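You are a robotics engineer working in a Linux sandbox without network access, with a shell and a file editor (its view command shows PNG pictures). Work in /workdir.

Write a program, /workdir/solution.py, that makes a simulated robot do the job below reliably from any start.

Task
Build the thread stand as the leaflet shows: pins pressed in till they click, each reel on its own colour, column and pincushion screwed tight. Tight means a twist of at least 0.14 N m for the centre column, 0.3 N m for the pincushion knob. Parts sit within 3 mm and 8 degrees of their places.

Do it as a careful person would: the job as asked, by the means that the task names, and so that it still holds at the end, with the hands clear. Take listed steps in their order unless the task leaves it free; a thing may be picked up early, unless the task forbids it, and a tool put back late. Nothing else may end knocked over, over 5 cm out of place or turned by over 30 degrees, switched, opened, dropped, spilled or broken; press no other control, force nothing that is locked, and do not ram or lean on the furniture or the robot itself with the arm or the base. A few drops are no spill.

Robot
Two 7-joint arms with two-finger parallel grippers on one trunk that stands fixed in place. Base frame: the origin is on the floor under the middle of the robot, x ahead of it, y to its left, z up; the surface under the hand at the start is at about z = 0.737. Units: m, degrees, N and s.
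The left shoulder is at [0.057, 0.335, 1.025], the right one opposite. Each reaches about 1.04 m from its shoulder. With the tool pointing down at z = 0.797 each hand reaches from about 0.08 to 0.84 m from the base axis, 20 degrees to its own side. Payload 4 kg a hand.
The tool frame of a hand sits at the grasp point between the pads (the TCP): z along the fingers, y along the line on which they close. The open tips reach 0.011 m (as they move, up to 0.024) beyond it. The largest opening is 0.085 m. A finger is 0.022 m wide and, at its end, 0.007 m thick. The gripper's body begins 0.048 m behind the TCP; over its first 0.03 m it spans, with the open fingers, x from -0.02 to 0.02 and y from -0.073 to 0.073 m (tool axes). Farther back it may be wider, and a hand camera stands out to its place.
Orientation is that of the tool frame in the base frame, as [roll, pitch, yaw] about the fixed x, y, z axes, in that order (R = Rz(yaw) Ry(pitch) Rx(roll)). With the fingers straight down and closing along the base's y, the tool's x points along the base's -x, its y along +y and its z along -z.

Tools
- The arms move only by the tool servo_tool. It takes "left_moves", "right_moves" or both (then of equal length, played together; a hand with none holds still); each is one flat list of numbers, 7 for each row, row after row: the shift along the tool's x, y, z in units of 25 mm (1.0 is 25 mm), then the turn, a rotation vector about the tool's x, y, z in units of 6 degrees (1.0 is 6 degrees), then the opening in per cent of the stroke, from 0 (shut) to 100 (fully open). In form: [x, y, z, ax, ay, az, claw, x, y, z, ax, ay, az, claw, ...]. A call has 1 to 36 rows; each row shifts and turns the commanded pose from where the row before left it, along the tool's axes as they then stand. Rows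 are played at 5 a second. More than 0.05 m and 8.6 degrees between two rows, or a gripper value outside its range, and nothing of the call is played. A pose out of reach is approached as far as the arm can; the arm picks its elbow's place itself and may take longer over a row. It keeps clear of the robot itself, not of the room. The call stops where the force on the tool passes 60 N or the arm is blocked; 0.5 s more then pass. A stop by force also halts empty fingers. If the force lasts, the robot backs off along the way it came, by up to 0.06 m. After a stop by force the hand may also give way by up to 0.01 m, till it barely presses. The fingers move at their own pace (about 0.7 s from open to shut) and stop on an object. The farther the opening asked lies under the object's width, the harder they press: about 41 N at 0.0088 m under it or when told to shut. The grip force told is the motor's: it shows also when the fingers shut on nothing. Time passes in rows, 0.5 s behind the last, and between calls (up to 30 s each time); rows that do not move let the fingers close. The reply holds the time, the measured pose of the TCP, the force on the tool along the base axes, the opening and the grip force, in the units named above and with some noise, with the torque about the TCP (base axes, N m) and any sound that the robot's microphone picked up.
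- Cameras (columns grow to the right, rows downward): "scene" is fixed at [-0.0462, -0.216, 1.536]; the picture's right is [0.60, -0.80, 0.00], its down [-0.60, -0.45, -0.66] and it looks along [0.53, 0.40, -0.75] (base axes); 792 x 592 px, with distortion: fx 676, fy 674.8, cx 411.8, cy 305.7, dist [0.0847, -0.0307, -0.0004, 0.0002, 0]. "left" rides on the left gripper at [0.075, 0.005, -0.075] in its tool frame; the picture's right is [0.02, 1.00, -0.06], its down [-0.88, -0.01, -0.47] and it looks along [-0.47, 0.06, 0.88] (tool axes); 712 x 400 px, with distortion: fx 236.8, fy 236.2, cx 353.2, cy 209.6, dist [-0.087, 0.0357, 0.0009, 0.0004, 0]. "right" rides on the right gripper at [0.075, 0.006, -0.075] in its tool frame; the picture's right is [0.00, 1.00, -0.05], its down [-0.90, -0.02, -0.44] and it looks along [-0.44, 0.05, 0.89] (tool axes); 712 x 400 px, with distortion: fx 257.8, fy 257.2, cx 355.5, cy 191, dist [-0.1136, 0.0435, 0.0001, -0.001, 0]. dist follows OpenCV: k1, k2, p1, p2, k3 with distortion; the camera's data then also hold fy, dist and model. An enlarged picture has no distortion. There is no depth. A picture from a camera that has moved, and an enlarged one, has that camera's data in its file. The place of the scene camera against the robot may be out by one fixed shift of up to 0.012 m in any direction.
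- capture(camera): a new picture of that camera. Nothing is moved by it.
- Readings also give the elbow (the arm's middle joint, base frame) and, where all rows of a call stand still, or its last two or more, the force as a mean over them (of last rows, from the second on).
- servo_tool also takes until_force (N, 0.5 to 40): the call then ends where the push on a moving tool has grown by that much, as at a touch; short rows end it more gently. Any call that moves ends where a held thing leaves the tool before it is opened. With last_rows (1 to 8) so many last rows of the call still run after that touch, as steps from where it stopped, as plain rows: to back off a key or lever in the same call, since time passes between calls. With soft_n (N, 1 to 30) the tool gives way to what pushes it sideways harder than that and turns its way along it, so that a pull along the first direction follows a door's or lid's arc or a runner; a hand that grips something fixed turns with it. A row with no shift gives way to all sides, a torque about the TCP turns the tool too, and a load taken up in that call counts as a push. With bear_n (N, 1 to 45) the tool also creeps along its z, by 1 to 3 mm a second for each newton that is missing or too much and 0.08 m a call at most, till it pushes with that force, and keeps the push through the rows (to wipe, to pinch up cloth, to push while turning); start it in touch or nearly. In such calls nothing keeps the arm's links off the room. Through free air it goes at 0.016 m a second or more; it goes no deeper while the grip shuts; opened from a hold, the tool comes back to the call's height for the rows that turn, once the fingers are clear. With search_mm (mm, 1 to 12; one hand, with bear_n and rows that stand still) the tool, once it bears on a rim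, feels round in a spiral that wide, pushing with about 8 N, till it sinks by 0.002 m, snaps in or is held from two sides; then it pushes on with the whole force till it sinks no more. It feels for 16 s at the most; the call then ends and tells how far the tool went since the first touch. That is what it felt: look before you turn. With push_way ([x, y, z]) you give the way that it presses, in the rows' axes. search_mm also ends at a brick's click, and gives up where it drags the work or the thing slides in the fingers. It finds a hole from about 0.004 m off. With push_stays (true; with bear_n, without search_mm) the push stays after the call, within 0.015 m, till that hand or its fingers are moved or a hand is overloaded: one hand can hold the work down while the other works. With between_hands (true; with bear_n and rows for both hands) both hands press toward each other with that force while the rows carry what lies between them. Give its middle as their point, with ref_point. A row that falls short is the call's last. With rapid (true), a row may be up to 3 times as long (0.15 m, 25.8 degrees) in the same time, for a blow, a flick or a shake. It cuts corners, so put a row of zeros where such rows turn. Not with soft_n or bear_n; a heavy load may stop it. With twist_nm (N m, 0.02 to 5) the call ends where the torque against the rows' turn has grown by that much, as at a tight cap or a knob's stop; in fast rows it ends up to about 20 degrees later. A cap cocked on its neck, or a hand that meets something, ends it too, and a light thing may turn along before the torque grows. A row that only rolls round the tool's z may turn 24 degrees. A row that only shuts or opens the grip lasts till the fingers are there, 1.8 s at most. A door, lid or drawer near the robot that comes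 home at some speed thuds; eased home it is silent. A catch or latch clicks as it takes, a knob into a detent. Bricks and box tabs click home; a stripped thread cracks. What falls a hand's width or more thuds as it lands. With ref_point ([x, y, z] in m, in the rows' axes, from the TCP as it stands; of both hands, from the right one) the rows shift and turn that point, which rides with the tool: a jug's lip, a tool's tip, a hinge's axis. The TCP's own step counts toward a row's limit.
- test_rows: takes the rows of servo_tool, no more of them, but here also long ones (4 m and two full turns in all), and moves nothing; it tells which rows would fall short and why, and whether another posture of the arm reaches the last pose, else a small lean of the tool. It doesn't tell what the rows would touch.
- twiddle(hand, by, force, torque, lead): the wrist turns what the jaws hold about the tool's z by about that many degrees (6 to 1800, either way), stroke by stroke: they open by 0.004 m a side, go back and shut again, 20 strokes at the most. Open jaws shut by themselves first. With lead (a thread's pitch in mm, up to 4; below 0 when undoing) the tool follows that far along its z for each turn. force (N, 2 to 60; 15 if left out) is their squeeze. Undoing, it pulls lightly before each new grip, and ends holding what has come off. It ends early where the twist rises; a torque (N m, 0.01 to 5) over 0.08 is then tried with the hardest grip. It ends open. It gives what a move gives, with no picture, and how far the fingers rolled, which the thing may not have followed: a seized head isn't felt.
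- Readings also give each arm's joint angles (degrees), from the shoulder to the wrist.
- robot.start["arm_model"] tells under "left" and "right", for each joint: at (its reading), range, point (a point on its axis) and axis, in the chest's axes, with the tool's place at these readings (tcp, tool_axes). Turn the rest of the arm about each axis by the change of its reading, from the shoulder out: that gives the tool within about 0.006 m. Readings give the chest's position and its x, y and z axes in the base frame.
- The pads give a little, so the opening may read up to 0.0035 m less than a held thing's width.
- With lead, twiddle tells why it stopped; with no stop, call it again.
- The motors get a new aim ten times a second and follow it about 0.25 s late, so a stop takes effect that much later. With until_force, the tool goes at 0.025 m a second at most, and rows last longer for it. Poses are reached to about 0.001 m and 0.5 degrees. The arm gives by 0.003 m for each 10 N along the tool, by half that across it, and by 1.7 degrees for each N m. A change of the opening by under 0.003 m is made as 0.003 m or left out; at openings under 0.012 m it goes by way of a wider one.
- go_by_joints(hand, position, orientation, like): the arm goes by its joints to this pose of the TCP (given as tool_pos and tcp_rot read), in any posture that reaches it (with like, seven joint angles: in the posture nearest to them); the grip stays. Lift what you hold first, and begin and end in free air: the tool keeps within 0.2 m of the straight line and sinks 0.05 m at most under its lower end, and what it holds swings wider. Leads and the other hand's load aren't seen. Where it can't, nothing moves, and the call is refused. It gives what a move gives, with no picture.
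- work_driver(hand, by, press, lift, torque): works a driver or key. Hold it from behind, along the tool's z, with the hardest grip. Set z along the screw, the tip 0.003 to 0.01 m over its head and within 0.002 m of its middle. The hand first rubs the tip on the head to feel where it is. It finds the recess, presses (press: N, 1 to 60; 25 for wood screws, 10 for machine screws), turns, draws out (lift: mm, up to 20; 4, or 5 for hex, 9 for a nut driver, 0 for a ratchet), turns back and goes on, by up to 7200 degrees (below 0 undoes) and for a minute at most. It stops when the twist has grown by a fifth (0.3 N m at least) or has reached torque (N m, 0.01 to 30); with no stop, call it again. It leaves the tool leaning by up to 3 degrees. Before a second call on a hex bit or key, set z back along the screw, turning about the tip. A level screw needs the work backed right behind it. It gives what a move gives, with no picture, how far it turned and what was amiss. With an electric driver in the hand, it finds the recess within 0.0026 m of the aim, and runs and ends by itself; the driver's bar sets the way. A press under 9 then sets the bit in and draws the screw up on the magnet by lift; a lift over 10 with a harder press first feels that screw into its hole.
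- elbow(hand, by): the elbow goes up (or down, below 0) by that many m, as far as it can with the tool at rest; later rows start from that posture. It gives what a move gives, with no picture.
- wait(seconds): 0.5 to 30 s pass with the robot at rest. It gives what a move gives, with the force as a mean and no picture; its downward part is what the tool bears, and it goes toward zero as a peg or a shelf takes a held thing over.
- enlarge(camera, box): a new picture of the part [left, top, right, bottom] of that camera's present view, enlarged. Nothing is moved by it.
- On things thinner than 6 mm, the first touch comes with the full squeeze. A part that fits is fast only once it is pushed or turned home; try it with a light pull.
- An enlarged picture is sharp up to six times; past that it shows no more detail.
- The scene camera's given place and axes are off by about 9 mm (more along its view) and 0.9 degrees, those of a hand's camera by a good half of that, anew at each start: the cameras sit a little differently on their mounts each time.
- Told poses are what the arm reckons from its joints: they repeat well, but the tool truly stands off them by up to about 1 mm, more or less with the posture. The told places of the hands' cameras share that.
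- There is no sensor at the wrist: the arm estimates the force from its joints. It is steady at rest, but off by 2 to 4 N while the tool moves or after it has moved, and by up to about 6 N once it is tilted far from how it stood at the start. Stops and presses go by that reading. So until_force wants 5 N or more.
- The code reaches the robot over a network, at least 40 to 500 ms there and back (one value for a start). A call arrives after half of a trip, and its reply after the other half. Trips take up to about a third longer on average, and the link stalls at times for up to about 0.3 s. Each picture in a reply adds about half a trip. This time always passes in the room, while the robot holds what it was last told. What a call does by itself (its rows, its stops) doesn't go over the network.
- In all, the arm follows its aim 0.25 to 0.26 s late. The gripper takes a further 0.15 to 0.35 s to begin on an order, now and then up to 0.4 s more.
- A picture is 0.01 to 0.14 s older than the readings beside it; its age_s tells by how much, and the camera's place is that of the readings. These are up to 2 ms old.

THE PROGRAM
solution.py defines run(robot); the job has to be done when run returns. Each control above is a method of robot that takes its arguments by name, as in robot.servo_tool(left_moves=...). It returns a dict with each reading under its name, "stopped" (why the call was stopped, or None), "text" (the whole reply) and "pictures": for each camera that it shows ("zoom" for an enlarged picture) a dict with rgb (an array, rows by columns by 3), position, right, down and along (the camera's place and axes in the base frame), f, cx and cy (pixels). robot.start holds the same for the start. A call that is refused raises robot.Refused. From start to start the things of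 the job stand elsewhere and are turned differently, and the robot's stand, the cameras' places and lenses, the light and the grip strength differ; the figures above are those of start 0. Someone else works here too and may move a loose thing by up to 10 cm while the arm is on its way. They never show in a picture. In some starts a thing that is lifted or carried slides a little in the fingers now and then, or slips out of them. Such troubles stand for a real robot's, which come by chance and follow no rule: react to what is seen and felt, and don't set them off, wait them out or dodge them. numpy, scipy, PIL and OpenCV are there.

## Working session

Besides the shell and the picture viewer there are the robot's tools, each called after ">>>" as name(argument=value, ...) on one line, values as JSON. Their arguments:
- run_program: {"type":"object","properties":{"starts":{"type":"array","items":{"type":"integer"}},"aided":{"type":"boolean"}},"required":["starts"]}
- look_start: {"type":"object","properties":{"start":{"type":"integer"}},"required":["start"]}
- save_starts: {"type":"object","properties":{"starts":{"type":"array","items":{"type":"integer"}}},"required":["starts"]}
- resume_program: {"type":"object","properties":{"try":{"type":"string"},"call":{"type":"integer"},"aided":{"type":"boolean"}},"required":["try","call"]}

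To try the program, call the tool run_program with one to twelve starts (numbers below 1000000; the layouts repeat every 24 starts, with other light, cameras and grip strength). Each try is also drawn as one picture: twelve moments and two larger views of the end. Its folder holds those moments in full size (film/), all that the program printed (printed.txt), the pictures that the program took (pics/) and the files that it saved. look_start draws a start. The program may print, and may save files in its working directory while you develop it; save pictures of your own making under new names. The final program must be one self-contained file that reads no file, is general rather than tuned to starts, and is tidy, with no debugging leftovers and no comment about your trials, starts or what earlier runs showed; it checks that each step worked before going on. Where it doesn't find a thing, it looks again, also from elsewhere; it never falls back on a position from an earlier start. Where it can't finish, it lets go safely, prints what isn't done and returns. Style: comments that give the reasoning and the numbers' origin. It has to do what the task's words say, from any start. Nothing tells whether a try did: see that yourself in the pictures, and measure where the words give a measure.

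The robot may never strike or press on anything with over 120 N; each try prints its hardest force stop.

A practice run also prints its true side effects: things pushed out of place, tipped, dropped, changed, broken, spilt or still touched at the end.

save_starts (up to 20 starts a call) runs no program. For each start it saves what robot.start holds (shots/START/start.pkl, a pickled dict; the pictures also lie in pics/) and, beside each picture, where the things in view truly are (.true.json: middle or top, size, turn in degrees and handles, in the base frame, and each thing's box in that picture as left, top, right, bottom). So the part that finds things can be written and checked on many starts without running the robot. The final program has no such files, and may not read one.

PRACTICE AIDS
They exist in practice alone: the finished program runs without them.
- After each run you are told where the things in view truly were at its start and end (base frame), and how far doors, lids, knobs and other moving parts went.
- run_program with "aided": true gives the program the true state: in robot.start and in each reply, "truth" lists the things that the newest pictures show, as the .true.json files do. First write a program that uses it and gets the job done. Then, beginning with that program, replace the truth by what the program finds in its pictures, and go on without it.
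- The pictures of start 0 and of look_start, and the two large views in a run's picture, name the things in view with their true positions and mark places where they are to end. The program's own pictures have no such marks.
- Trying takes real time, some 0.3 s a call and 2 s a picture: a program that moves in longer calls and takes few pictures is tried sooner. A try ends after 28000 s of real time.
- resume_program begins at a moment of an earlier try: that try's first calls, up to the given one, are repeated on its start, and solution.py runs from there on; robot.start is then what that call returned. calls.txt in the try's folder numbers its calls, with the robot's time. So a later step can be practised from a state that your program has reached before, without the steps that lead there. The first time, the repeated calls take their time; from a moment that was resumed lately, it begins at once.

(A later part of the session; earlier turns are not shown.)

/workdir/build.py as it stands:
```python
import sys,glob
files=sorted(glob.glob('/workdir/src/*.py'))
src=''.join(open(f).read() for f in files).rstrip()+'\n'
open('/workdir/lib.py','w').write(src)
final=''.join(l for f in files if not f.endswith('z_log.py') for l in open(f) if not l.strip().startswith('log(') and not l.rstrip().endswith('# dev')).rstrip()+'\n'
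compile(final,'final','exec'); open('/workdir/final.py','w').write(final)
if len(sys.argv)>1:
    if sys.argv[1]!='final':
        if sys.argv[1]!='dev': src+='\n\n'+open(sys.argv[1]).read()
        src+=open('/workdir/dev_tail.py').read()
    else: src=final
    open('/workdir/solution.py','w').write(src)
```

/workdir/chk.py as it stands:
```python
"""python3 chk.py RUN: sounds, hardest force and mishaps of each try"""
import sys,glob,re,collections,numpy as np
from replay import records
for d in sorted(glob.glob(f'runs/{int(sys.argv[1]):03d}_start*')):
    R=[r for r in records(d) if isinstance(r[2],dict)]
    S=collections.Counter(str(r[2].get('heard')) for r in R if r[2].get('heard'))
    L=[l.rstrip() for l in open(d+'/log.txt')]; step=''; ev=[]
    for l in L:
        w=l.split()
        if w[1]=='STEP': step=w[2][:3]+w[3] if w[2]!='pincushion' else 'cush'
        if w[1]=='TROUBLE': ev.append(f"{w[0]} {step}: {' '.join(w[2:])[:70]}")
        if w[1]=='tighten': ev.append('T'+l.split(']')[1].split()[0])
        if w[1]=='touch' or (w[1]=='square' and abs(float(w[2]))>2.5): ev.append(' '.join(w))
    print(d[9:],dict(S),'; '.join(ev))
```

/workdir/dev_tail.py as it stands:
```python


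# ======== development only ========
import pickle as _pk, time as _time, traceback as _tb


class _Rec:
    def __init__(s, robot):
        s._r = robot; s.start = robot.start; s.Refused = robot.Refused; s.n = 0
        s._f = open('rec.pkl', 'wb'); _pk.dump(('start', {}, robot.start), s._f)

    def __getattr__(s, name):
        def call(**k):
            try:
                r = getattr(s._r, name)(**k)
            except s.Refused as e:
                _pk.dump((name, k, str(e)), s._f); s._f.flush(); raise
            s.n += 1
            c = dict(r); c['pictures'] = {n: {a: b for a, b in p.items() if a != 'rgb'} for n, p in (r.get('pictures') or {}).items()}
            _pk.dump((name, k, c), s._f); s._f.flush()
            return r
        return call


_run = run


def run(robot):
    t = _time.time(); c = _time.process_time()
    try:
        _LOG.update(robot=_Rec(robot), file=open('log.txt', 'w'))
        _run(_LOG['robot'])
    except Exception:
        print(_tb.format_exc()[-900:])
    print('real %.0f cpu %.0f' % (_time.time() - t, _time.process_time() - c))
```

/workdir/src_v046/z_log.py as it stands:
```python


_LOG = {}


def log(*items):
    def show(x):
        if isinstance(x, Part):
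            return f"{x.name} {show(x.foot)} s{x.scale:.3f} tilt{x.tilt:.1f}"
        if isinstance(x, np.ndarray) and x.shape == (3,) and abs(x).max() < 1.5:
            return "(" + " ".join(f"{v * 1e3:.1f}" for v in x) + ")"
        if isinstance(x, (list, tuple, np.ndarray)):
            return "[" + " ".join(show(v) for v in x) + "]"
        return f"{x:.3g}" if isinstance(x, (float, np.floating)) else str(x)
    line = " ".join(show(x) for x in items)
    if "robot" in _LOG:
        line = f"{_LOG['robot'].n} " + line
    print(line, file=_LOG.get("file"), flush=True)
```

View /workdir/v/m.png

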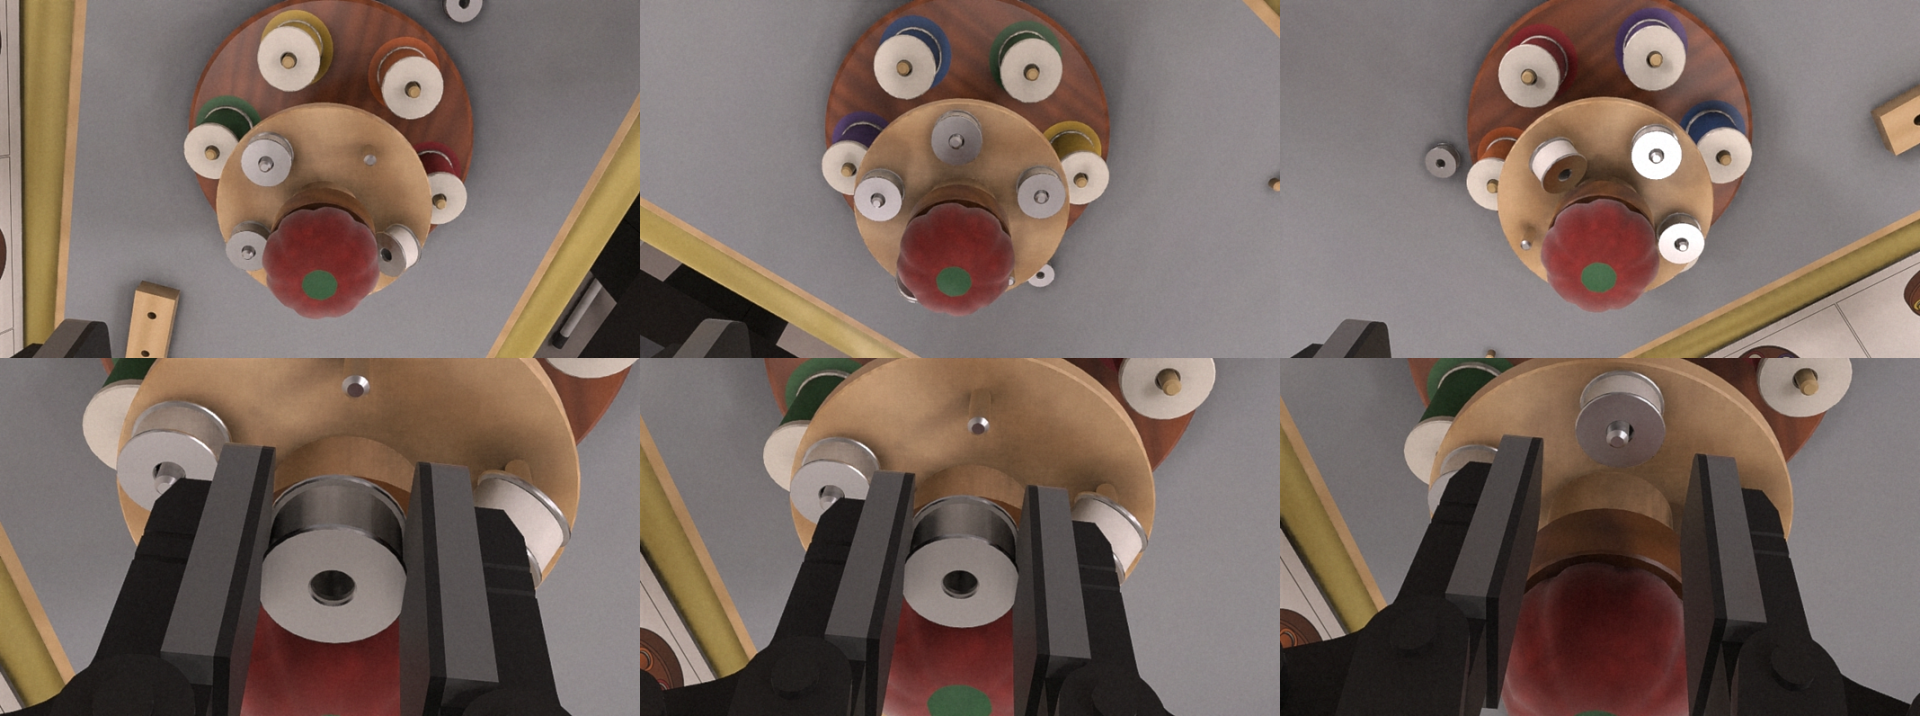

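```bash
cd /workdir && python3 build.py dev && rm -rf src_v046 && cp -r src src_v046 && grep -c "mishaps == 20" solution.py && df -h /workdir | tail -1 && free -m | head -2
```

```text
1
/dev/vda        252G  8.9G   73G  11% /
               total        used        free      shared  buff/cache   available
Mem:            3984         354        3664          13         178        3629
```

>>> run_program(starts=[3020,3021,3022,3023,3000,3001,3002,3004,3006,3007], aided=true)

```text
start 3020: the program ran to its end; ended at 2331 s after 1272 calls; force stops 0; side effects: none; picture: runs/046_start3020/film.png
truly, at the start (base frame, m): thread stand base middle [0.444, 0.102, 0.757], turned -93.0 degrees; red cotton reel middle [0.36, 0.268, 0.761], turned -34.0 degrees; orange cotton reel middle [0.315, 0.098, 0.761], turned 99.0 degrees; yellow cotton reel middle [0.297, 0.502, 0.761], turned -96.0 degrees; green cotton reel middle [0.275, 0.222, 0.761], turned 60.0 degrees; blue cotton reel middle [0.418, 0.354, 0.761], turned 112.0 degrees; purple cotton reel middle [0.416, 0.524, 0.761], turned 128.0 degrees; wound bobbin middle [0.272, 0.112, 0.745], turned 169.0 degrees; wound bobbin middle [0.476, -0.085, 0.745], turned -81.0 degrees; wound bobbin middle [0.392, -0.391, 0.736], turned 135.0 degrees; wound bobbin middle [0.246, 0.003, 0.736], turned 21.0 degrees; bobbin tier middle [0.543, -0.254, 0.753], turned 3.0 degrees; spool pin middle [0.531, 0.273, 0.77], turned -134.0 degrees; spool pin middle [0.506, 0.328, 0.77], turned 133.0 degrees; spool pin middle [0.509, 0.347, 0.77], turned 144.0 degrees; spool pin middle [0.53, 0.392, 0.77], turned 97.0 degrees
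truly, at the end (base frame, m): thread stand base middle [0.445, 0.102, 0.757], turned -98.0 degrees; red cotton reel middle [0.382, 0.112, 0.785], turned -52.0 degrees; orange cotton reel middle [0.406, 0.053, 0.785], turned 98.0 degrees; yellow cotton reel middle [0.469, 0.044, 0.785], turned -98.0 degrees; blue cotton reel middle [0.484, 0.151, 0.785], turned 113.0 degrees; purple cotton reel middle [0.421, 0.161, 0.785], turned 128.0 degrees; wound bobbin middle [0.409, 0.107, 0.861], turned 169.0 degrees; wound bobbin middle [0.471, 0.078, 0.861], turned -56.0 degrees; wound bobbin middle [0.477, 0.12, 0.861], turned 84.0 degrees; wound bobbin middle [0.429, 0.07, 0.861], turned -164.0 degrees; wound bobbin middle [0.438, 0.139, 0.861], turned -95.0 degrees; bobbin tier middle [0.445, 0.103, 0.861], turned -25.0 degrees; spool pin middle [0.382, 0.111, 0.782], turned -165.0 degrees; spool pin middle [0.507, 0.093, 0.782], turned -148.0 degrees; spool pin middle [0.484, 0.152, 0.782], turned 145.0 degrees; spool pin middle [0.406, 0.052, 0.782], turned 97.0 degrees
real 3300 cpu 190

start 3021: the program ran to its end; ended at 1935 s after 977 calls; force stops 0; side effects: none; picture: runs/046_start3021/film.png
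truly, at the start (base frame, m): thread stand base middle [0.452, 0.032, 0.764], turned 97.0 degrees; red cotton reel middle [0.363, 0.255, 0.768], turned -179.0 degrees; orange cotton reel middle [0.285, 0.384, 0.768], turned 40.0 degrees; yellow cotton reel middle [0.279, 0.466, 0.768], turned -127.0 degrees; green cotton reel middle [0.374, 0.441, 0.768], turned 126.0 degrees; blue cotton reel middle [0.237, 0.32, 0.768], turned 92.0 degrees; purple cotton reel middle [0.305, 0.247, 0.768], turned -114.0 degrees; wound bobbin middle [0.44, 0.203, 0.752], turned -91.0 degrees; wound bobbin middle [0.281, -0.058, 0.752], turned -115.0 degrees; wound bobbin middle [0.488, -0.224, 0.752], turned -27.0 degrees; wound bobbin middle [0.28, 0.087, 0.752], turned -178.0 degrees; wound bobbin middle [0.325, -0.155, 0.752], turned -37.0 degrees; bobbin tier middle [0.563, -0.291, 0.76], turned -15.0 degrees; spool pin middle [0.513, 0.264, 0.776], turned 120.0 degrees; spool pin middle [0.509, 0.302, 0.776], turned 22.0 degrees; spool pin middle [0.479, 0.339, 0.776], turned 161.0 degrees
truly, at the end (base frame, m): thread stand base middle [0.451, 0.033, 0.764], turned 83.0 degrees; red cotton reel middle [0.512, 0.026, 0.791], turned -174.0 degrees; orange cotton reel middle [0.489, 0.083, 0.791], turned 55.0 degrees; yellow cotton reel middle [0.426, 0.09, 0.791], turned -123.0 degrees; green cotton reel middle [0.39, 0.041, 0.791], turned 81.0 degrees; blue cotton reel middle [0.414, -0.017, 0.791], turned 107.0 degrees; purple cotton reel middle [0.476, -0.024, 0.791], turned -108.0 degrees; wound bobbin middle [0.421, 0.016, 0.866], turned -77.0 degrees; wound bobbin middle [0.426, 0.057, 0.866], turned -104.0 degrees; wound bobbin middle [0.458, -0.002, 0.866],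 turned -15.0 degrees; wound bobbin middle [0.467, 0.065, 0.866], turned -169.0 degrees; wound bobbin middle [0.487, 0.029, 0.866], turned -29.0 degrees; bobbin tier middle [0.452, 0.033, 0.866], turned 11.0 degrees; spool pin middle [0.476, -0.024, 0.788], turned 126.0 degrees; spool pin middle [0.414, -0.017, 0.788], turned 15.0 degrees; spool pin middle [0.513, 0.026, 0.788], turned 164.0 degrees
real 3226 cpu 109

start 3022: the program ran to its end; ended at 1905 s after 1043 calls; force stops 0; side effects: none; picture: runs/046_start3022/film.png
truly, at the start (base frame, m): thread stand base middle [0.558, 0.137, 0.771], turned -41.0 degrees; red cotton reel middle [0.515, 0.355, 0.775], turned 154.0 degrees; orange cotton reel middle [0.598, 0.45, 0.775], turned 98.0 degrees; yellow cotton reel middle [0.505, 0.404, 0.775], turned 37.0 degrees; green cotton reel middle [0.458, 0.357, 0.775], turned 154.0 degrees; blue cotton reel middle [0.597, 0.622, 0.759], turned 177.0 degrees; purple cotton reel middle [0.654, 0.507, 0.775], turned -49.0 degrees; wound bobbin middle [0.351, 0.101, 0.755], turned -80.0 degrees; wound bobbin middle [0.457, -0.323, 0.751], turned -147.0 degrees; wound bobbin middle [0.342, -0.005, 0.759], turned -4.0 degrees; wound bobbin middle [0.518, -0.148, 0.759], turned 44.0 degrees; wound bobbin middle [0.396, 0.0, 0.759], turned 80.0 degrees; bobbin tier middle [0.562, -0.244, 0.767], turned 158.0 degrees; spool pin middle [0.669, 0.304, 0.783], turned 131.0 degrees; spool pin middle [0.675, 0.341, 0.783], turned -135.0 degrees; spool pin middle [0.653, 0.387, 0.783], turned -63.0 degrees
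truly, at the end (base frame, m): thread stand base middle [0.558, 0.137, 0.771], turned -41.0 degrees; red cotton reel middle [0.518, 0.092, 0.798], turned 74.0 degrees; orange cotton reel middle [0.577, 0.08, 0.798], turned 98.0 degrees; yellow cotton reel middle [0.617, 0.126, 0.798], turned 37.0 degrees; green cotton reel middle [0.598, 0.183, 0.798], turned 154.0 degrees; blue cotton reel middle [0.538, 0.196, 0.798], turned -46.0 degrees; purple cotton reel middle [0.498, 0.15, 0.798], turned -180.0 degrees; wound bobbin middle [0.525, 0.151, 0.872], turned -67.0 degrees; wound bobbin middle [0.56, 0.173, 0.872], turned -139.0 degrees; wound bobbin middle [0.535, 0.111, 0.872], turned -4.0 degrees; wound bobbin middle [0.592, 0.146, 0.872], turned 58.0 degrees; wound bobbin middle [0.576, 0.108, 0.872], turned 96.0 degrees; bobbin tier middle [0.558, 0.138, 0.872], turned 176.0 degrees; spool pin middle [0.517, 0.091, 0.795], turned 126.0 degrees; spool pin middle [0.618, 0.125, 0.795], turned -137.0 degrees; spool pin middle [0.577, 0.079, 0.795], turned -54.0 degrees
real 3357 cpu 157

start 3023: the program ran to its end; ended at 1789 s after 828 calls; force stops 0; side effects: none; picture: runs/046_start3023/film.png
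truly, at the start (base frame, m): thread stand base middle [0.57, 0.031, 0.757], turned -103.0 degrees; red cotton reel middle [0.46, 0.094, 0.761], turned 61.0 degrees; orange cotton reel middle [0.532, 0.567, 0.752], turned 10.0 degrees; yellow cotton reel middle [0.569, 0.478, 0.761], turned -14.0 degrees; green cotton reel middle [0.439, 0.269, 0.761], turned 159.0 degrees; blue cotton reel middle [0.454, 0.449, 0.761], turned -5.0 degrees; purple cotton reel middle [0.554, 0.229, 0.761], turned -126.0 degrees; wound bobbin middle [0.315, -0.266, 0.745], turned -157.0 degrees; wound bobbin middle [0.492, -0.067, 0.745], turned 53.0 degrees; wound bobbin middle [0.445, 0.04, 0.745], turned -34.0 degrees; wound bobbin middle [0.462, 0.163, 0.745], turned -74.0 degrees; wound bobbin middle [0.506, -0.176, 0.745], turned 82.0 degrees; bobbin tier middle [0.616, -0.288, 0.753], turned -98.0 degrees; spool pin middle [0.652, 0.216, 0.77], turned 62.0 degrees; spool pin middle [0.659, 0.268, 0.77], turned -51.0 degrees; spool pin middle [0.669, 0.294, 0.77], turned 174.0 degrees
truly, at the end (base frame, m): thread stand base middle [0.571, 0.032, 0.757], turned -118.0 degrees; red cotton reel middle [0.515, 0.061, 0.784], turned 61.0 degrees; orange cotton reel middle [0.518, -0.002, 0.784], turned -4.0 degrees; yellow cotton reel middle [0.573, -0.032, 0.784], turned -11.0 degrees; green cotton reel middle [0.626, 0.002, 0.784], turned 164.0 degrees; blue cotton reel middle [0.623, 0.065, 0.784], turned -2.0 degrees; purple cotton reel middle [0.568, 0.095, 0.784], turned -122.0 degrees; wound bobbin middle [0.54, 0.049, 0.86], turned -153.0 degrees; wound bobbin middle [0.607, 0.036, 0.86], turned 172.0 degrees; wound bobbin middle [0.578, 0.067, 0.86], turned -125.0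 degrees; wound bobbin middle [0.545, 0.007, 0.86], turned -67.0 degrees; wound bobbin middle [0.586, -0.001, 0.86], turned 91.0 degrees; bobbin tier middle [0.571, 0.031, 0.86], turned -119.0 degrees; spool pin middle [0.515, 0.061, 0.781], turned 39.0 degrees; spool pin middle [0.573, -0.031, 0.781], turned -37.0 degrees; spool pin middle [0.626, 0.003, 0.781], turned -153.0 degrees
real 3047 cpu 95

start 3000: the program ran to its end; ended at 2353 s after 1054 calls; force stops 0; side effects: none; picture: runs/046_start3000/film.png
truly, at the start (base frame, m): thread stand base middle [0.538, 0.195, 0.764], turned -83.0 degrees; red cotton reel middle [0.402, 0.451, 0.768], turned 144.0 degrees; orange cotton reel middle [0.489, 0.404, 0.768], turned 115.0 degrees; yellow cotton reel middle [0.501, 0.626, 0.768], turned 83.0 degrees; green cotton reel middle [0.43, 0.375, 0.768], turned 128.0 degrees; blue cotton reel middle [0.516, 0.511, 0.768], turned -165.0 degrees; purple cotton reel middle [0.616, 0.558, 0.768], turned -11.0 degrees; wound bobbin middle [0.388, 0.243, 0.752], turned 49.0 degrees; wound bobbin middle [0.371, -0.151, 0.752], turned 22.0 degrees; wound bobbin middle [0.369, 0.106, 0.752], turned -87.0 degrees; wound bobbin middle [0.475, -0.112, 0.752], turned 75.0 degrees; wound bobbin middle [0.347, -0.095, 0.752], turned -36.0 degrees; bobbin tier middle [0.569, -0.179, 0.76], turned 107.0 degrees; spool pin middle [0.624, 0.362, 0.776], turned 114.0 degrees; spool pin middle [0.627, 0.394, 0.776], turned -19.0 degrees; spool pin middle [0.657, 0.443, 0.776], turned 81.0 degrees
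truly, at the end (base frame, m): thread stand base middle [0.539, 0.195, 0.764], turned -90.0 degrees; red cotton reel middle [0.476, 0.194, 0.791], turned 106.0 degrees; orange cotton reel middle [0.508, 0.141, 0.791], turned 101.0 degrees; yellow cotton reel middle [0.571, 0.141, 0.791], turned 83.0 degrees; green cotton reel middle [0.601, 0.196, 0.791], turned 128.0 degrees; blue cotton reel middle [0.57, 0.249, 0.791], turned -165.0 degrees; purple cotton reel middle [0.507, 0.249, 0.791], turned -12.0 degrees; wound bobbin middle [0.502, 0.195, 0.867], turned 42.0 degrees; wound bobbin middle [0.567, 0.217, 0.867], turned 28.0 degrees; wound bobbin middle [0.527, 0.161, 0.867], turned -73.0 degrees; wound bobbin middle [0.527, 0.23, 0.867], turned 88.0 degrees; wound bobbin middle [0.567, 0.174, 0.867], turned -17.0 degrees; bobbin tier middle [0.538, 0.195, 0.867], turned 126.0 degrees; spool pin middle [0.476, 0.195, 0.788], turned 44.0 degrees; spool pin middle [0.507, 0.14, 0.789], turned -9.0 degrees; spool pin middle [0.57, 0.141, 0.788], turned 79.0 degrees
real 3891 cpu 126

start 3001: the program ran to its end; ended at 1788 s after 882 calls; force stops 0; side effects: none; picture: runs/046_start3001/film.png
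truly, at the start (base frame, m): thread stand base middle [0.362, 0.042, 0.76], turned -76.0 degrees; red cotton reel middle [0.303, 0.317, 0.764], turned -111.0 degrees; orange cotton reel middle [0.294, 0.21, 0.764], turned 121.0 degrees; yellow cotton reel middle [0.271, 0.412, 0.764], turned -162.0 degrees; green cotton reel middle [0.445, 0.273, 0.764], turned 102.0 degrees; blue cotton reel middle [0.372, 0.514, 0.764], turned -137.0 degrees; purple cotton reel middle [0.36, 0.161, 0.764], turned 160.0 degrees; wound bobbin middle [0.296, -0.302, 0.748], turned 180.0 degrees; wound bobbin middle [0.264, -0.041, 0.748], turned 5.0 degrees; wound bobbin middle [0.347, -0.308, 0.748], turned 129.0 degrees; wound bobbin middle [0.271, -0.247, 0.748], turned 127.0 degrees; wound bobbin middle [0.426, -0.299, 0.748], turned -172.0 degrees; bobbin tier middle [0.462, -0.214, 0.756], turned 39.0 degrees; spool pin middle [0.532, 0.251, 0.773], turned -79.0 degrees; spool pin middle [0.514, 0.29, 0.773], turned 38.0 degrees; spool pin middle [0.535, 0.331, 0.773], turned -92.0 degrees
truly, at the end (base frame, m): thread stand base middle [0.361, 0.041, 0.76], turned -89.0 degrees; red cotton reel middle [0.298, 0.04, 0.788], turned -127.0 degrees; orange cotton reel middle [0.331, -0.015, 0.788], turned 121.0 degrees; yellow cotton reel middle [0.395, -0.013, 0.788], turned -168.0 degrees; green cotton reel middle [0.425, 0.042, 0.788], turned 103.0 degrees; blue cotton reel middle [0.392, 0.097, 0.788], turned -137.0 degrees; purple cotton reel middle [0.328, 0.095, 0.788], turned 170.0 degrees; wound bobbin middle [0.349, 0.076, 0.864], turned -174.0 degrees; wound bobbin middle [0.391, 0.021, 0.864], turned 92.0 degrees; wound bobbin middle [0.325, 0.041, 0.864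], turned 154.0 degrees; wound bobbin middle [0.391, 0.064, 0.864], turned 124.0 degrees; wound bobbin middle [0.351, 0.007, 0.864], turned -162.0 degrees; bobbin tier middle [0.362, 0.042, 0.864], turned 55.0 degrees; spool pin middle [0.425, 0.043, 0.785], turned -79.0 degrees; spool pin middle [0.331, -0.014, 0.785], turned 27.0 degrees; spool pin middle [0.392, 0.097, 0.785], turned -93.0 degrees
real 3109 cpu 95

start 3002: the program ran to its end; ended at 2155 s after 951 calls; force stops 0; side effects: none; picture: runs/046_start3002/film.png
truly, at the start (base frame, m): thread stand base middle [0.493, 0.222, 0.758], turned -19.0 degrees; red cotton reel middle [0.348, 0.216, 0.762], turned 159.0 degrees; orange cotton reel middle [0.405, 0.476, 0.762], turned 157.0 degrees; yellow cotton reel middle [0.395, 0.552, 0.762], turned 98.0 degrees; green cotton reel middle [0.502, 0.569, 0.762], turned -2.0 degrees; blue cotton reel middle [0.337, 0.456, 0.762], turned -1.0 degrees; purple cotton reel middle [0.339, 0.277, 0.762], turned 94.0 degrees; wound bobbin middle [0.361, -0.289, 0.746], turned 26.0 degrees; wound bobbin middle [0.371, 0.135, 0.746], turned -110.0 degrees; wound bobbin middle [0.388, 0.038, 0.746], turned -130.0 degrees; wound bobbin middle [0.464, 0.082, 0.746], turned -177.0 degrees; wound bobbin middle [0.394, -0.257, 0.746], turned -92.0 degrees; bobbin tier middle [0.565, -0.219, 0.754], turned 4.0 degrees; spool pin middle [0.573, 0.302, 0.771], turned 179.0 degrees; spool pin middle [0.594, 0.361, 0.771], turned -94.0 degrees; spool pin middle [0.575, 0.414, 0.771], turned -20.0 degrees
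truly, at the end (base frame, m): thread stand base middle [0.493, 0.222, 0.758], turned -19.0 degrees; red cotton reel middle [0.473, 0.163, 0.785], turned 158.0 degrees; orange cotton reel middle [0.533, 0.175, 0.785], turned 158.0 degrees; yellow cotton reel middle [0.553, 0.233, 0.785], turned 97.0 degrees; green cotton reel middle [0.513, 0.281, 0.785], turned -2.0 degrees; blue cotton reel middle [0.452, 0.268, 0.785], turned -1.0 degrees; purple cotton reel middle [0.432, 0.21, 0.785], turned 94.0 degrees; wound bobbin middle [0.482, 0.188, 0.86], turned 27.0 degrees; wound bobbin middle [0.522, 0.201, 0.86], turned -94.0 degrees; wound bobbin middle [0.521, 0.243, 0.86], turned -107.0 degrees; wound bobbin middle [0.481, 0.256, 0.86], turned -175.0 degrees; wound bobbin middle [0.457, 0.222, 0.86], turned -59.0 degrees; bobbin tier middle [0.493, 0.222, 0.86], turned -17.0 degrees; spool pin middle [0.472, 0.163, 0.782], turned 179.0 degrees; spool pin middle [0.533, 0.175, 0.782], turned -94.0 degrees; spool pin middle [0.554, 0.233, 0.782], turned -20.0 degrees
real 3208 cpu 113

start 3004: the program ran to its end; ended at 2148 s after 967 calls; force stops 0; side effects: none; picture: runs/046_start3004/film.png
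truly, at the start (base frame, m): thread stand base middle [0.441, 0.064, 0.774], turned -78.0 degrees; red cotton reel middle [0.288, 0.064, 0.778], turned -161.0 degrees; orange cotton reel middle [0.424, 0.255, 0.778], turned -67.0 degrees; yellow cotton reel middle [0.325, 0.303, 0.778], turned 1.0 degrees; green cotton reel middle [0.279, 0.37, 0.778], turned 11.0 degrees; blue cotton reel middle [0.345, 0.425, 0.778], turned 33.0 degrees; purple cotton reel middle [0.286, 0.217, 0.778], turned -137.0 degrees; wound bobbin middle [0.296, -0.078, 0.762], turned 69.0 degrees; wound bobbin middle [0.238, -0.129, 0.753], turned 157.0 degrees; wound bobbin middle [0.379, -0.311, 0.762], turned 79.0 degrees; wound bobbin middle [0.319, -0.052, 0.762], turned 102.0 degrees; wound bobbin middle [0.426, -0.22, 0.762], turned -176.0 degrees; bobbin tier middle [0.51, -0.274, 0.77], turned 160.0 degrees; spool pin middle [0.535, 0.218, 0.787], turned -103.0 degrees; spool pin middle [0.537, 0.257, 0.787], turned 93.0 degrees; spool pin middle [0.52, 0.289, 0.787], turned 13.0 degrees
truly, at the end (base frame, m): thread stand base middle [0.441, 0.065, 0.774], turned -79.0 degrees; red cotton reel middle [0.38, 0.053, 0.801], turned -163.0 degrees; orange cotton reel middle [0.42, 0.006, 0.801], turned -178.0 degrees; yellow cotton reel middle [0.482, 0.018, 0.801], turned 0.0 degrees; green cotton reel middle [0.502, 0.077, 0.801], turned 1.0 degrees; blue cotton reel middle [0.461, 0.123, 0.801], turned 33.0 degrees; purple cotton reel middle [0.4, 0.111, 0.801], turned -142.0 degrees; wound bobbin middle [0.473, 0.049, 0.876], turned 6.0 degrees; wound bobbin middle [0.424, 0.097, 0.876], turned 97.0 degrees; wound bobbin middle [0.406, 0.059, 0.876], turned 112.0 degrees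; wound bobbin middle [0.466, 0.091, 0.876], turned 125.0 degrees; wound bobbin middle [0.436, 0.03, 0.876], turned -154.0 degrees; bobbin tier middle [0.441, 0.065, 0.876], turned 136.0 degrees; spool pin middle [0.4, 0.112, 0.798], turned -104.0 degrees; spool pin middle [0.461, 0.124, 0.798], turned 85.0 degrees; spool pin middle [0.421, 0.006, 0.798], turned -2.0 degrees
real 3499 cpu 107

start 3006: the program ran to its end; ended at 1810 s after 980 calls; force stops 0; side effects: none; picture: runs/046_start3006/film.png
truly, at the start (base frame, m): thread stand base middle [0.594, 0.084, 0.772], turned -124.0 degrees; red cotton reel middle [0.457, 0.193, 0.776], turned 78.0 degrees; orange cotton reel middle [0.641, 0.195, 0.776], turned -139.0 degrees; yellow cotton reel middle [0.453, 0.295, 0.776], turned 132.0 degrees; green cotton reel middle [0.541, 0.213, 0.776], turned -99.0 degrees; blue cotton reel middle [0.553, 0.507, 0.776], turned -146.0 degrees; purple cotton reel middle [0.603, 0.366, 0.776], turned -49.0 degrees; wound bobbin middle [0.36, -0.029, 0.761], turned 144.0 degrees; wound bobbin middle [0.412, -0.268, 0.761], turned 101.0 degrees; wound bobbin middle [0.451, -0.366, 0.752], turned -15.0 degrees; wound bobbin middle [0.451, -0.04, 0.761], turned 170.0 degrees; wound bobbin middle [0.469, -0.173, 0.761], turned 30.0 degrees; bobbin tier middle [0.547, -0.245, 0.768], turned 77.0 degrees; spool pin middle [0.666, 0.227, 0.784], turned 99.0 degrees; spool pin middle [0.684, 0.276, 0.784], turned -55.0 degrees; spool pin middle [0.697, 0.308, 0.784], turned 2.0 degrees
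truly, at the end (base frame, m): thread stand base middle [0.596, 0.083, 0.772], turned -141.0 degrees; red cotton reel middle [0.558, 0.129, 0.798], turned 78.0 degrees; orange cotton reel middle [0.537, 0.073, 0.798], turned -160.0 degrees; yellow cotton reel middle [0.575, 0.027, 0.798], turned 132.0 degrees; green cotton reel middle [0.634, 0.036, 0.798], turned -98.0 degrees; blue cotton reel middle [0.655, 0.092, 0.798], turned -146.0 degrees; purple cotton reel middle [0.617, 0.138, 0.798], turned -48.0 degrees; wound bobbin middle [0.574, 0.11, 0.87], turned 158.0 degrees; wound bobbin middle [0.563, 0.071, 0.87], turned 143.0 degrees; wound bobbin middle [0.615, 0.111, 0.87], turned -13.0 degrees; wound bobbin middle [0.629, 0.073, 0.87], turned 176.0 degrees; wound bobbin middle [0.597, 0.049, 0.87], turned 46.0 degrees; bobbin tier middle [0.596, 0.083, 0.871], turned 74.0 degrees; spool pin middle [0.537, 0.073, 0.796], turned 68.0 degrees; spool pin middle [0.575, 0.027, 0.796], turned -56.0 degrees; spool pin middle [0.634, 0.036, 0.796], turned 0.0 degrees
real 2974 cpu 116

start 3007: the program ran to its end; ended at 1766 s after 852 calls; force stops 0; side effects: none; picture: runs/046_start3007/film.png
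truly, at the start (base frame, m): thread stand base middle [0.351, -0.114, 0.766], turned -111.0 degrees; orange cotton reel middle [0.414, 0.332, 0.769], turned 15.0 degrees; green cotton reel middle [0.398, 0.071, 0.769], turned -114.0 degrees; blue cotton reel middle [0.359, 0.151, 0.769], turned -96.0 degrees; purple cotton reel middle [0.442, 0.177, 0.769], turned 148.0 degrees; wound bobbin middle [0.324, -0.315, 0.754], turned 116.0 degrees; wound bobbin middle [0.473, -0.262, 0.754], turned 124.0 degrees; wound bobbin middle [0.444, -0.552, 0.746], turned 135.0 degrees; wound bobbin middle [0.281, -0.292, 0.754], turned -60.0 degrees; wound bobbin middle [0.301, -0.472, 0.754], turned 16.0 degrees; bobbin tier middle [0.534, -0.383, 0.762], turned 105.0 degrees; spool pin middle [0.506, 0.109, 0.778], turned -85.0 degrees; spool pin middle [0.504, 0.147, 0.778], turned -38.0 degrees; spool pin middle [0.501, 0.185, 0.778], turned -161.0 degrees; spool pin middle [0.481, 0.214, 0.778], turned 30.0 degrees; spool pin middle [0.497, 0.26, 0.778], turned 104.0 degrees
truly, at the end (base frame, m): thread stand base middle [0.349, -0.112, 0.766], turned -55.0 degrees; red cotton reel middle [0.3, -0.147, 0.792], turned 154.0 degrees; orange cotton reel middle [0.355, -0.172, 0.792], turned -101.0 degrees; yellow cotton reel middle [0.404, -0.137, 0.792], turned 82.0 degrees; green cotton reel middle [0.398, -0.077, 0.792], turned 119.0 degrees; blue cotton reel middle [0.344, -0.052, 0.792], turned 148.0 degrees; purple cotton reel middle [0.295, -0.087, 0.792], turned 32.0 degrees; wound bobbin middle [0.321, -0.131, 0.865], turned 2.0 degrees; wound bobbin middle [0.383, -0.112, 0.865], turned 18.0 degrees; wound bobbin middle [0.36, -0.079, 0.865], turned 90.0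 degrees; wound bobbin middle [0.321, -0.091, 0.865], turned -165.0 degrees; wound bobbin middle [0.359, -0.144, 0.865], turned -85.0 degrees; bobbin tier middle [0.349, -0.111, 0.865], turned 17.0 degrees; spool pin middle [0.295, -0.086, 0.789], turned 166.0 degrees; spool pin middle [0.344, -0.052, 0.789], turned -132.0 degrees; spool pin middle [0.399, -0.077, 0.789], turned 50.0 degrees
real 3454 cpu 92
```

```bash
cd /workdir && export OMP_NUM_THREADS=1 && python3 chk.py 46 | cut -c1-420; for s in runs/046_start*; do echo $s $(tail -7 $s/log.txt | awk '{print $(NF-2),$NF}' | tr '\n' '|'); done; grep -n -A60 'STEP pincushion' runs/046_start3000/log.txt | cut -c1-230
```

```text
start3000 {'snap': 6} T0.42; 152 pin0: the pin slipped out of the fingers; 850 bob4: the bobbin is not where it was; 1019 touch (0.2 -0.1 0.3) 0; T0.73
start3001 {'snap': 6} T0.44; 843 touch (-0.2 -0.2 -0.4) 0; T0.68
start3002 {'snap': 6} T0.37; 680 bob2: the bobbin is not where it was; 918 touch (0.0 -0.0 0.1) 0; T0.53
start3004 {'snap': 6} T0.28; 425 ree1: the orange reel is not where it was; 918 touch (0.5 0.6 1.0) 0; T0.68
start3006 {'snap': 6} T0.77; 806 bob4: the bobbin is not where it was; 945 touch (-0.5 0.2 -0.9) 0; T0.71
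start3007 {'snap': 6} T0.29; 586 square -5.61; 803 touch (-0.4 -0.4 -0.7) 0; T0.56
start3020 {'snap': 6, 'thud': 1} T0.76; 225 pin2: the pin slipped out of the fingers; 330 touch (0.0 -0.1 0.1) 0.155; 361 pin3: the pin slipped out of the fingers; 527 pin5: the pin is not where it was; 1096 bob4: the bobbin slipped out of the fingers; 1235 touch (0.3 0.4 0.7) 0; T0.78
start3021 {'snap': 6} T0.51; 378 ree0: the fingers did not get the red reel; 907 square -3.2; 942 touch (-0.1 -0.1 -0.2) 0; T0.74
start3022 {'snap': 6} T0.45; 512 ree4: the blue reel slipped out of the fingers; 1005 touch (0.1 -0.0 0.1) 0; T0.62
start3023 {'snap': 6} T0.5; 788 touch (0.2 0.1 0.3) 0; T0.59
runs/046_start3000 0.0) 0.457|-0.4) 0.677|-0.1) 0.717|-0.0) 0.745|0.0) 0.621|0.4) 0.747|0.1) 0.599|
runs/046_start3001 0.0) 0.488|-0.3) 0.681|0.2) 0.687|-0.1) 0.769|0.2) 0.694|0.1) 0.675|0.2) 0.774|
runs/046_start3002 0.0) 0.47|0.1) 0.697|0.5) 0.715|0.6) 0.669|0.8) 0.549|0.5) 0.628|-0.0) 0.661|
runs/046_start3004 0.0) 0.505|-0.9) 0.685|-0.4) 0.67|-0.9) 0.595|-0.8) 0.648|-0.6) 0.639|-0.3) 0.807|
runs/046_start3006 0.0) 0.504|-0.3) 0.731|0.1) 0.578|0.4) 0.676|0.4) 0.765|0.5) 0.706|0.5) 0.738|
runs/046_start3007 0.0) 0.451|-0.3) 0.67|0.1) 0.608|-0.1) 0.591|0.0) 0.645|0.1) 0.59|0.2) 0.638|
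runs/046_start3020 0.0) 0.465|-0.9) 0.696|-0.5) 0.657|-0.7) 0.723|-0.7) 0.717|-0.6) 0.652|-0.4) 0.777|
runs/046_start3021 0.0) 0.441|0.5) 0.703|0.8) 0.646|0.8) 0.624|0.7) 0.728|1.0) 0.663|0.4) 0.577|
runs/046_start3022 0.0) 0.518|-0.1) 0.738|0.4) 0.698|0.5) 0.642|0.4) 0.713|0.6) 0.635|0.2) 0.7|
runs/046_start3023 0.0) 0.523|-0.8) 0.745|-0.2) 0.663|-0.4) 0.803|-0.3) 0.721|-0.3) 0.741|-0.3) 0.772|
284:992 STEP pincushion 0
285-992   square 0.267
286-1005 inspect pincushion (528.5 0.8 745.1) s0.988 tilt0.0 0.712 (-0.1 0.6 -0.3) [0.687 0.711 0.735]
287-1005 pick left -16.8 340 0 0
288-1011   gap 0.000212 (0.4 0.0 0.8) 
289-1013   load (0.1 0.0 0.0) [0.71 0.712] (-0.0 0.0 -0.0) -0.404
290-1016   load (0.4 0.2 -0.0) [0.653 0.656] (0.1 0.2 0.3) -0.287
291-1017   sight (0.4 -0.2 0.0) 0.0964 0.634
292-1017   stud (0.8 -1.0 0.0)
293-1019   touch (0.2 -0.1 0.3) 0
294-1024   down (0.1 0.2 7.9) stopped in row 8 (le 
295-1025   twiddle (-0.1 1.2 -1.6) 2 2.13e+03  
296-1027   twiddle (-1.6 0.3 -3.5) 4 2.19e+03  
297-1029   twiddle (-0.5 0.1 -5.2) 6 2.26e+03  
298-1031   twiddle (-0.4 0.5 -7.7) 6.66 2.3e+03 the twist at the wrist rose to the torque asked for 
299-1038   tighten [0.14 0.11 0.35 0.63] 0.73 (0.0 0.2 -4.9) 
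300-1051 base base (538.5 194.9 745.9) s0.984 tilt0.0 -180 0.674 [6.36 23.5 42.6 108 221 277]
301-1051   sight (-0.2 -0.7 0.0) -0.287 0.457
302-1051   seated (-0.1 -0.0 -0.4) -0 0.677
303-1051   seated (0.7 -0.1 -0.1) 0 0.717
304-1051   seated (0.5 0.2 -0.0) -0 0.745
305-1051   seated (-0.4 0.1 0.0) -0.1 0.621
306-1051   seated (-0.4 -0.5 0.4) -0 0.747
307-1051   seated (0.1 -0.5 0.1) 0 0.599
```

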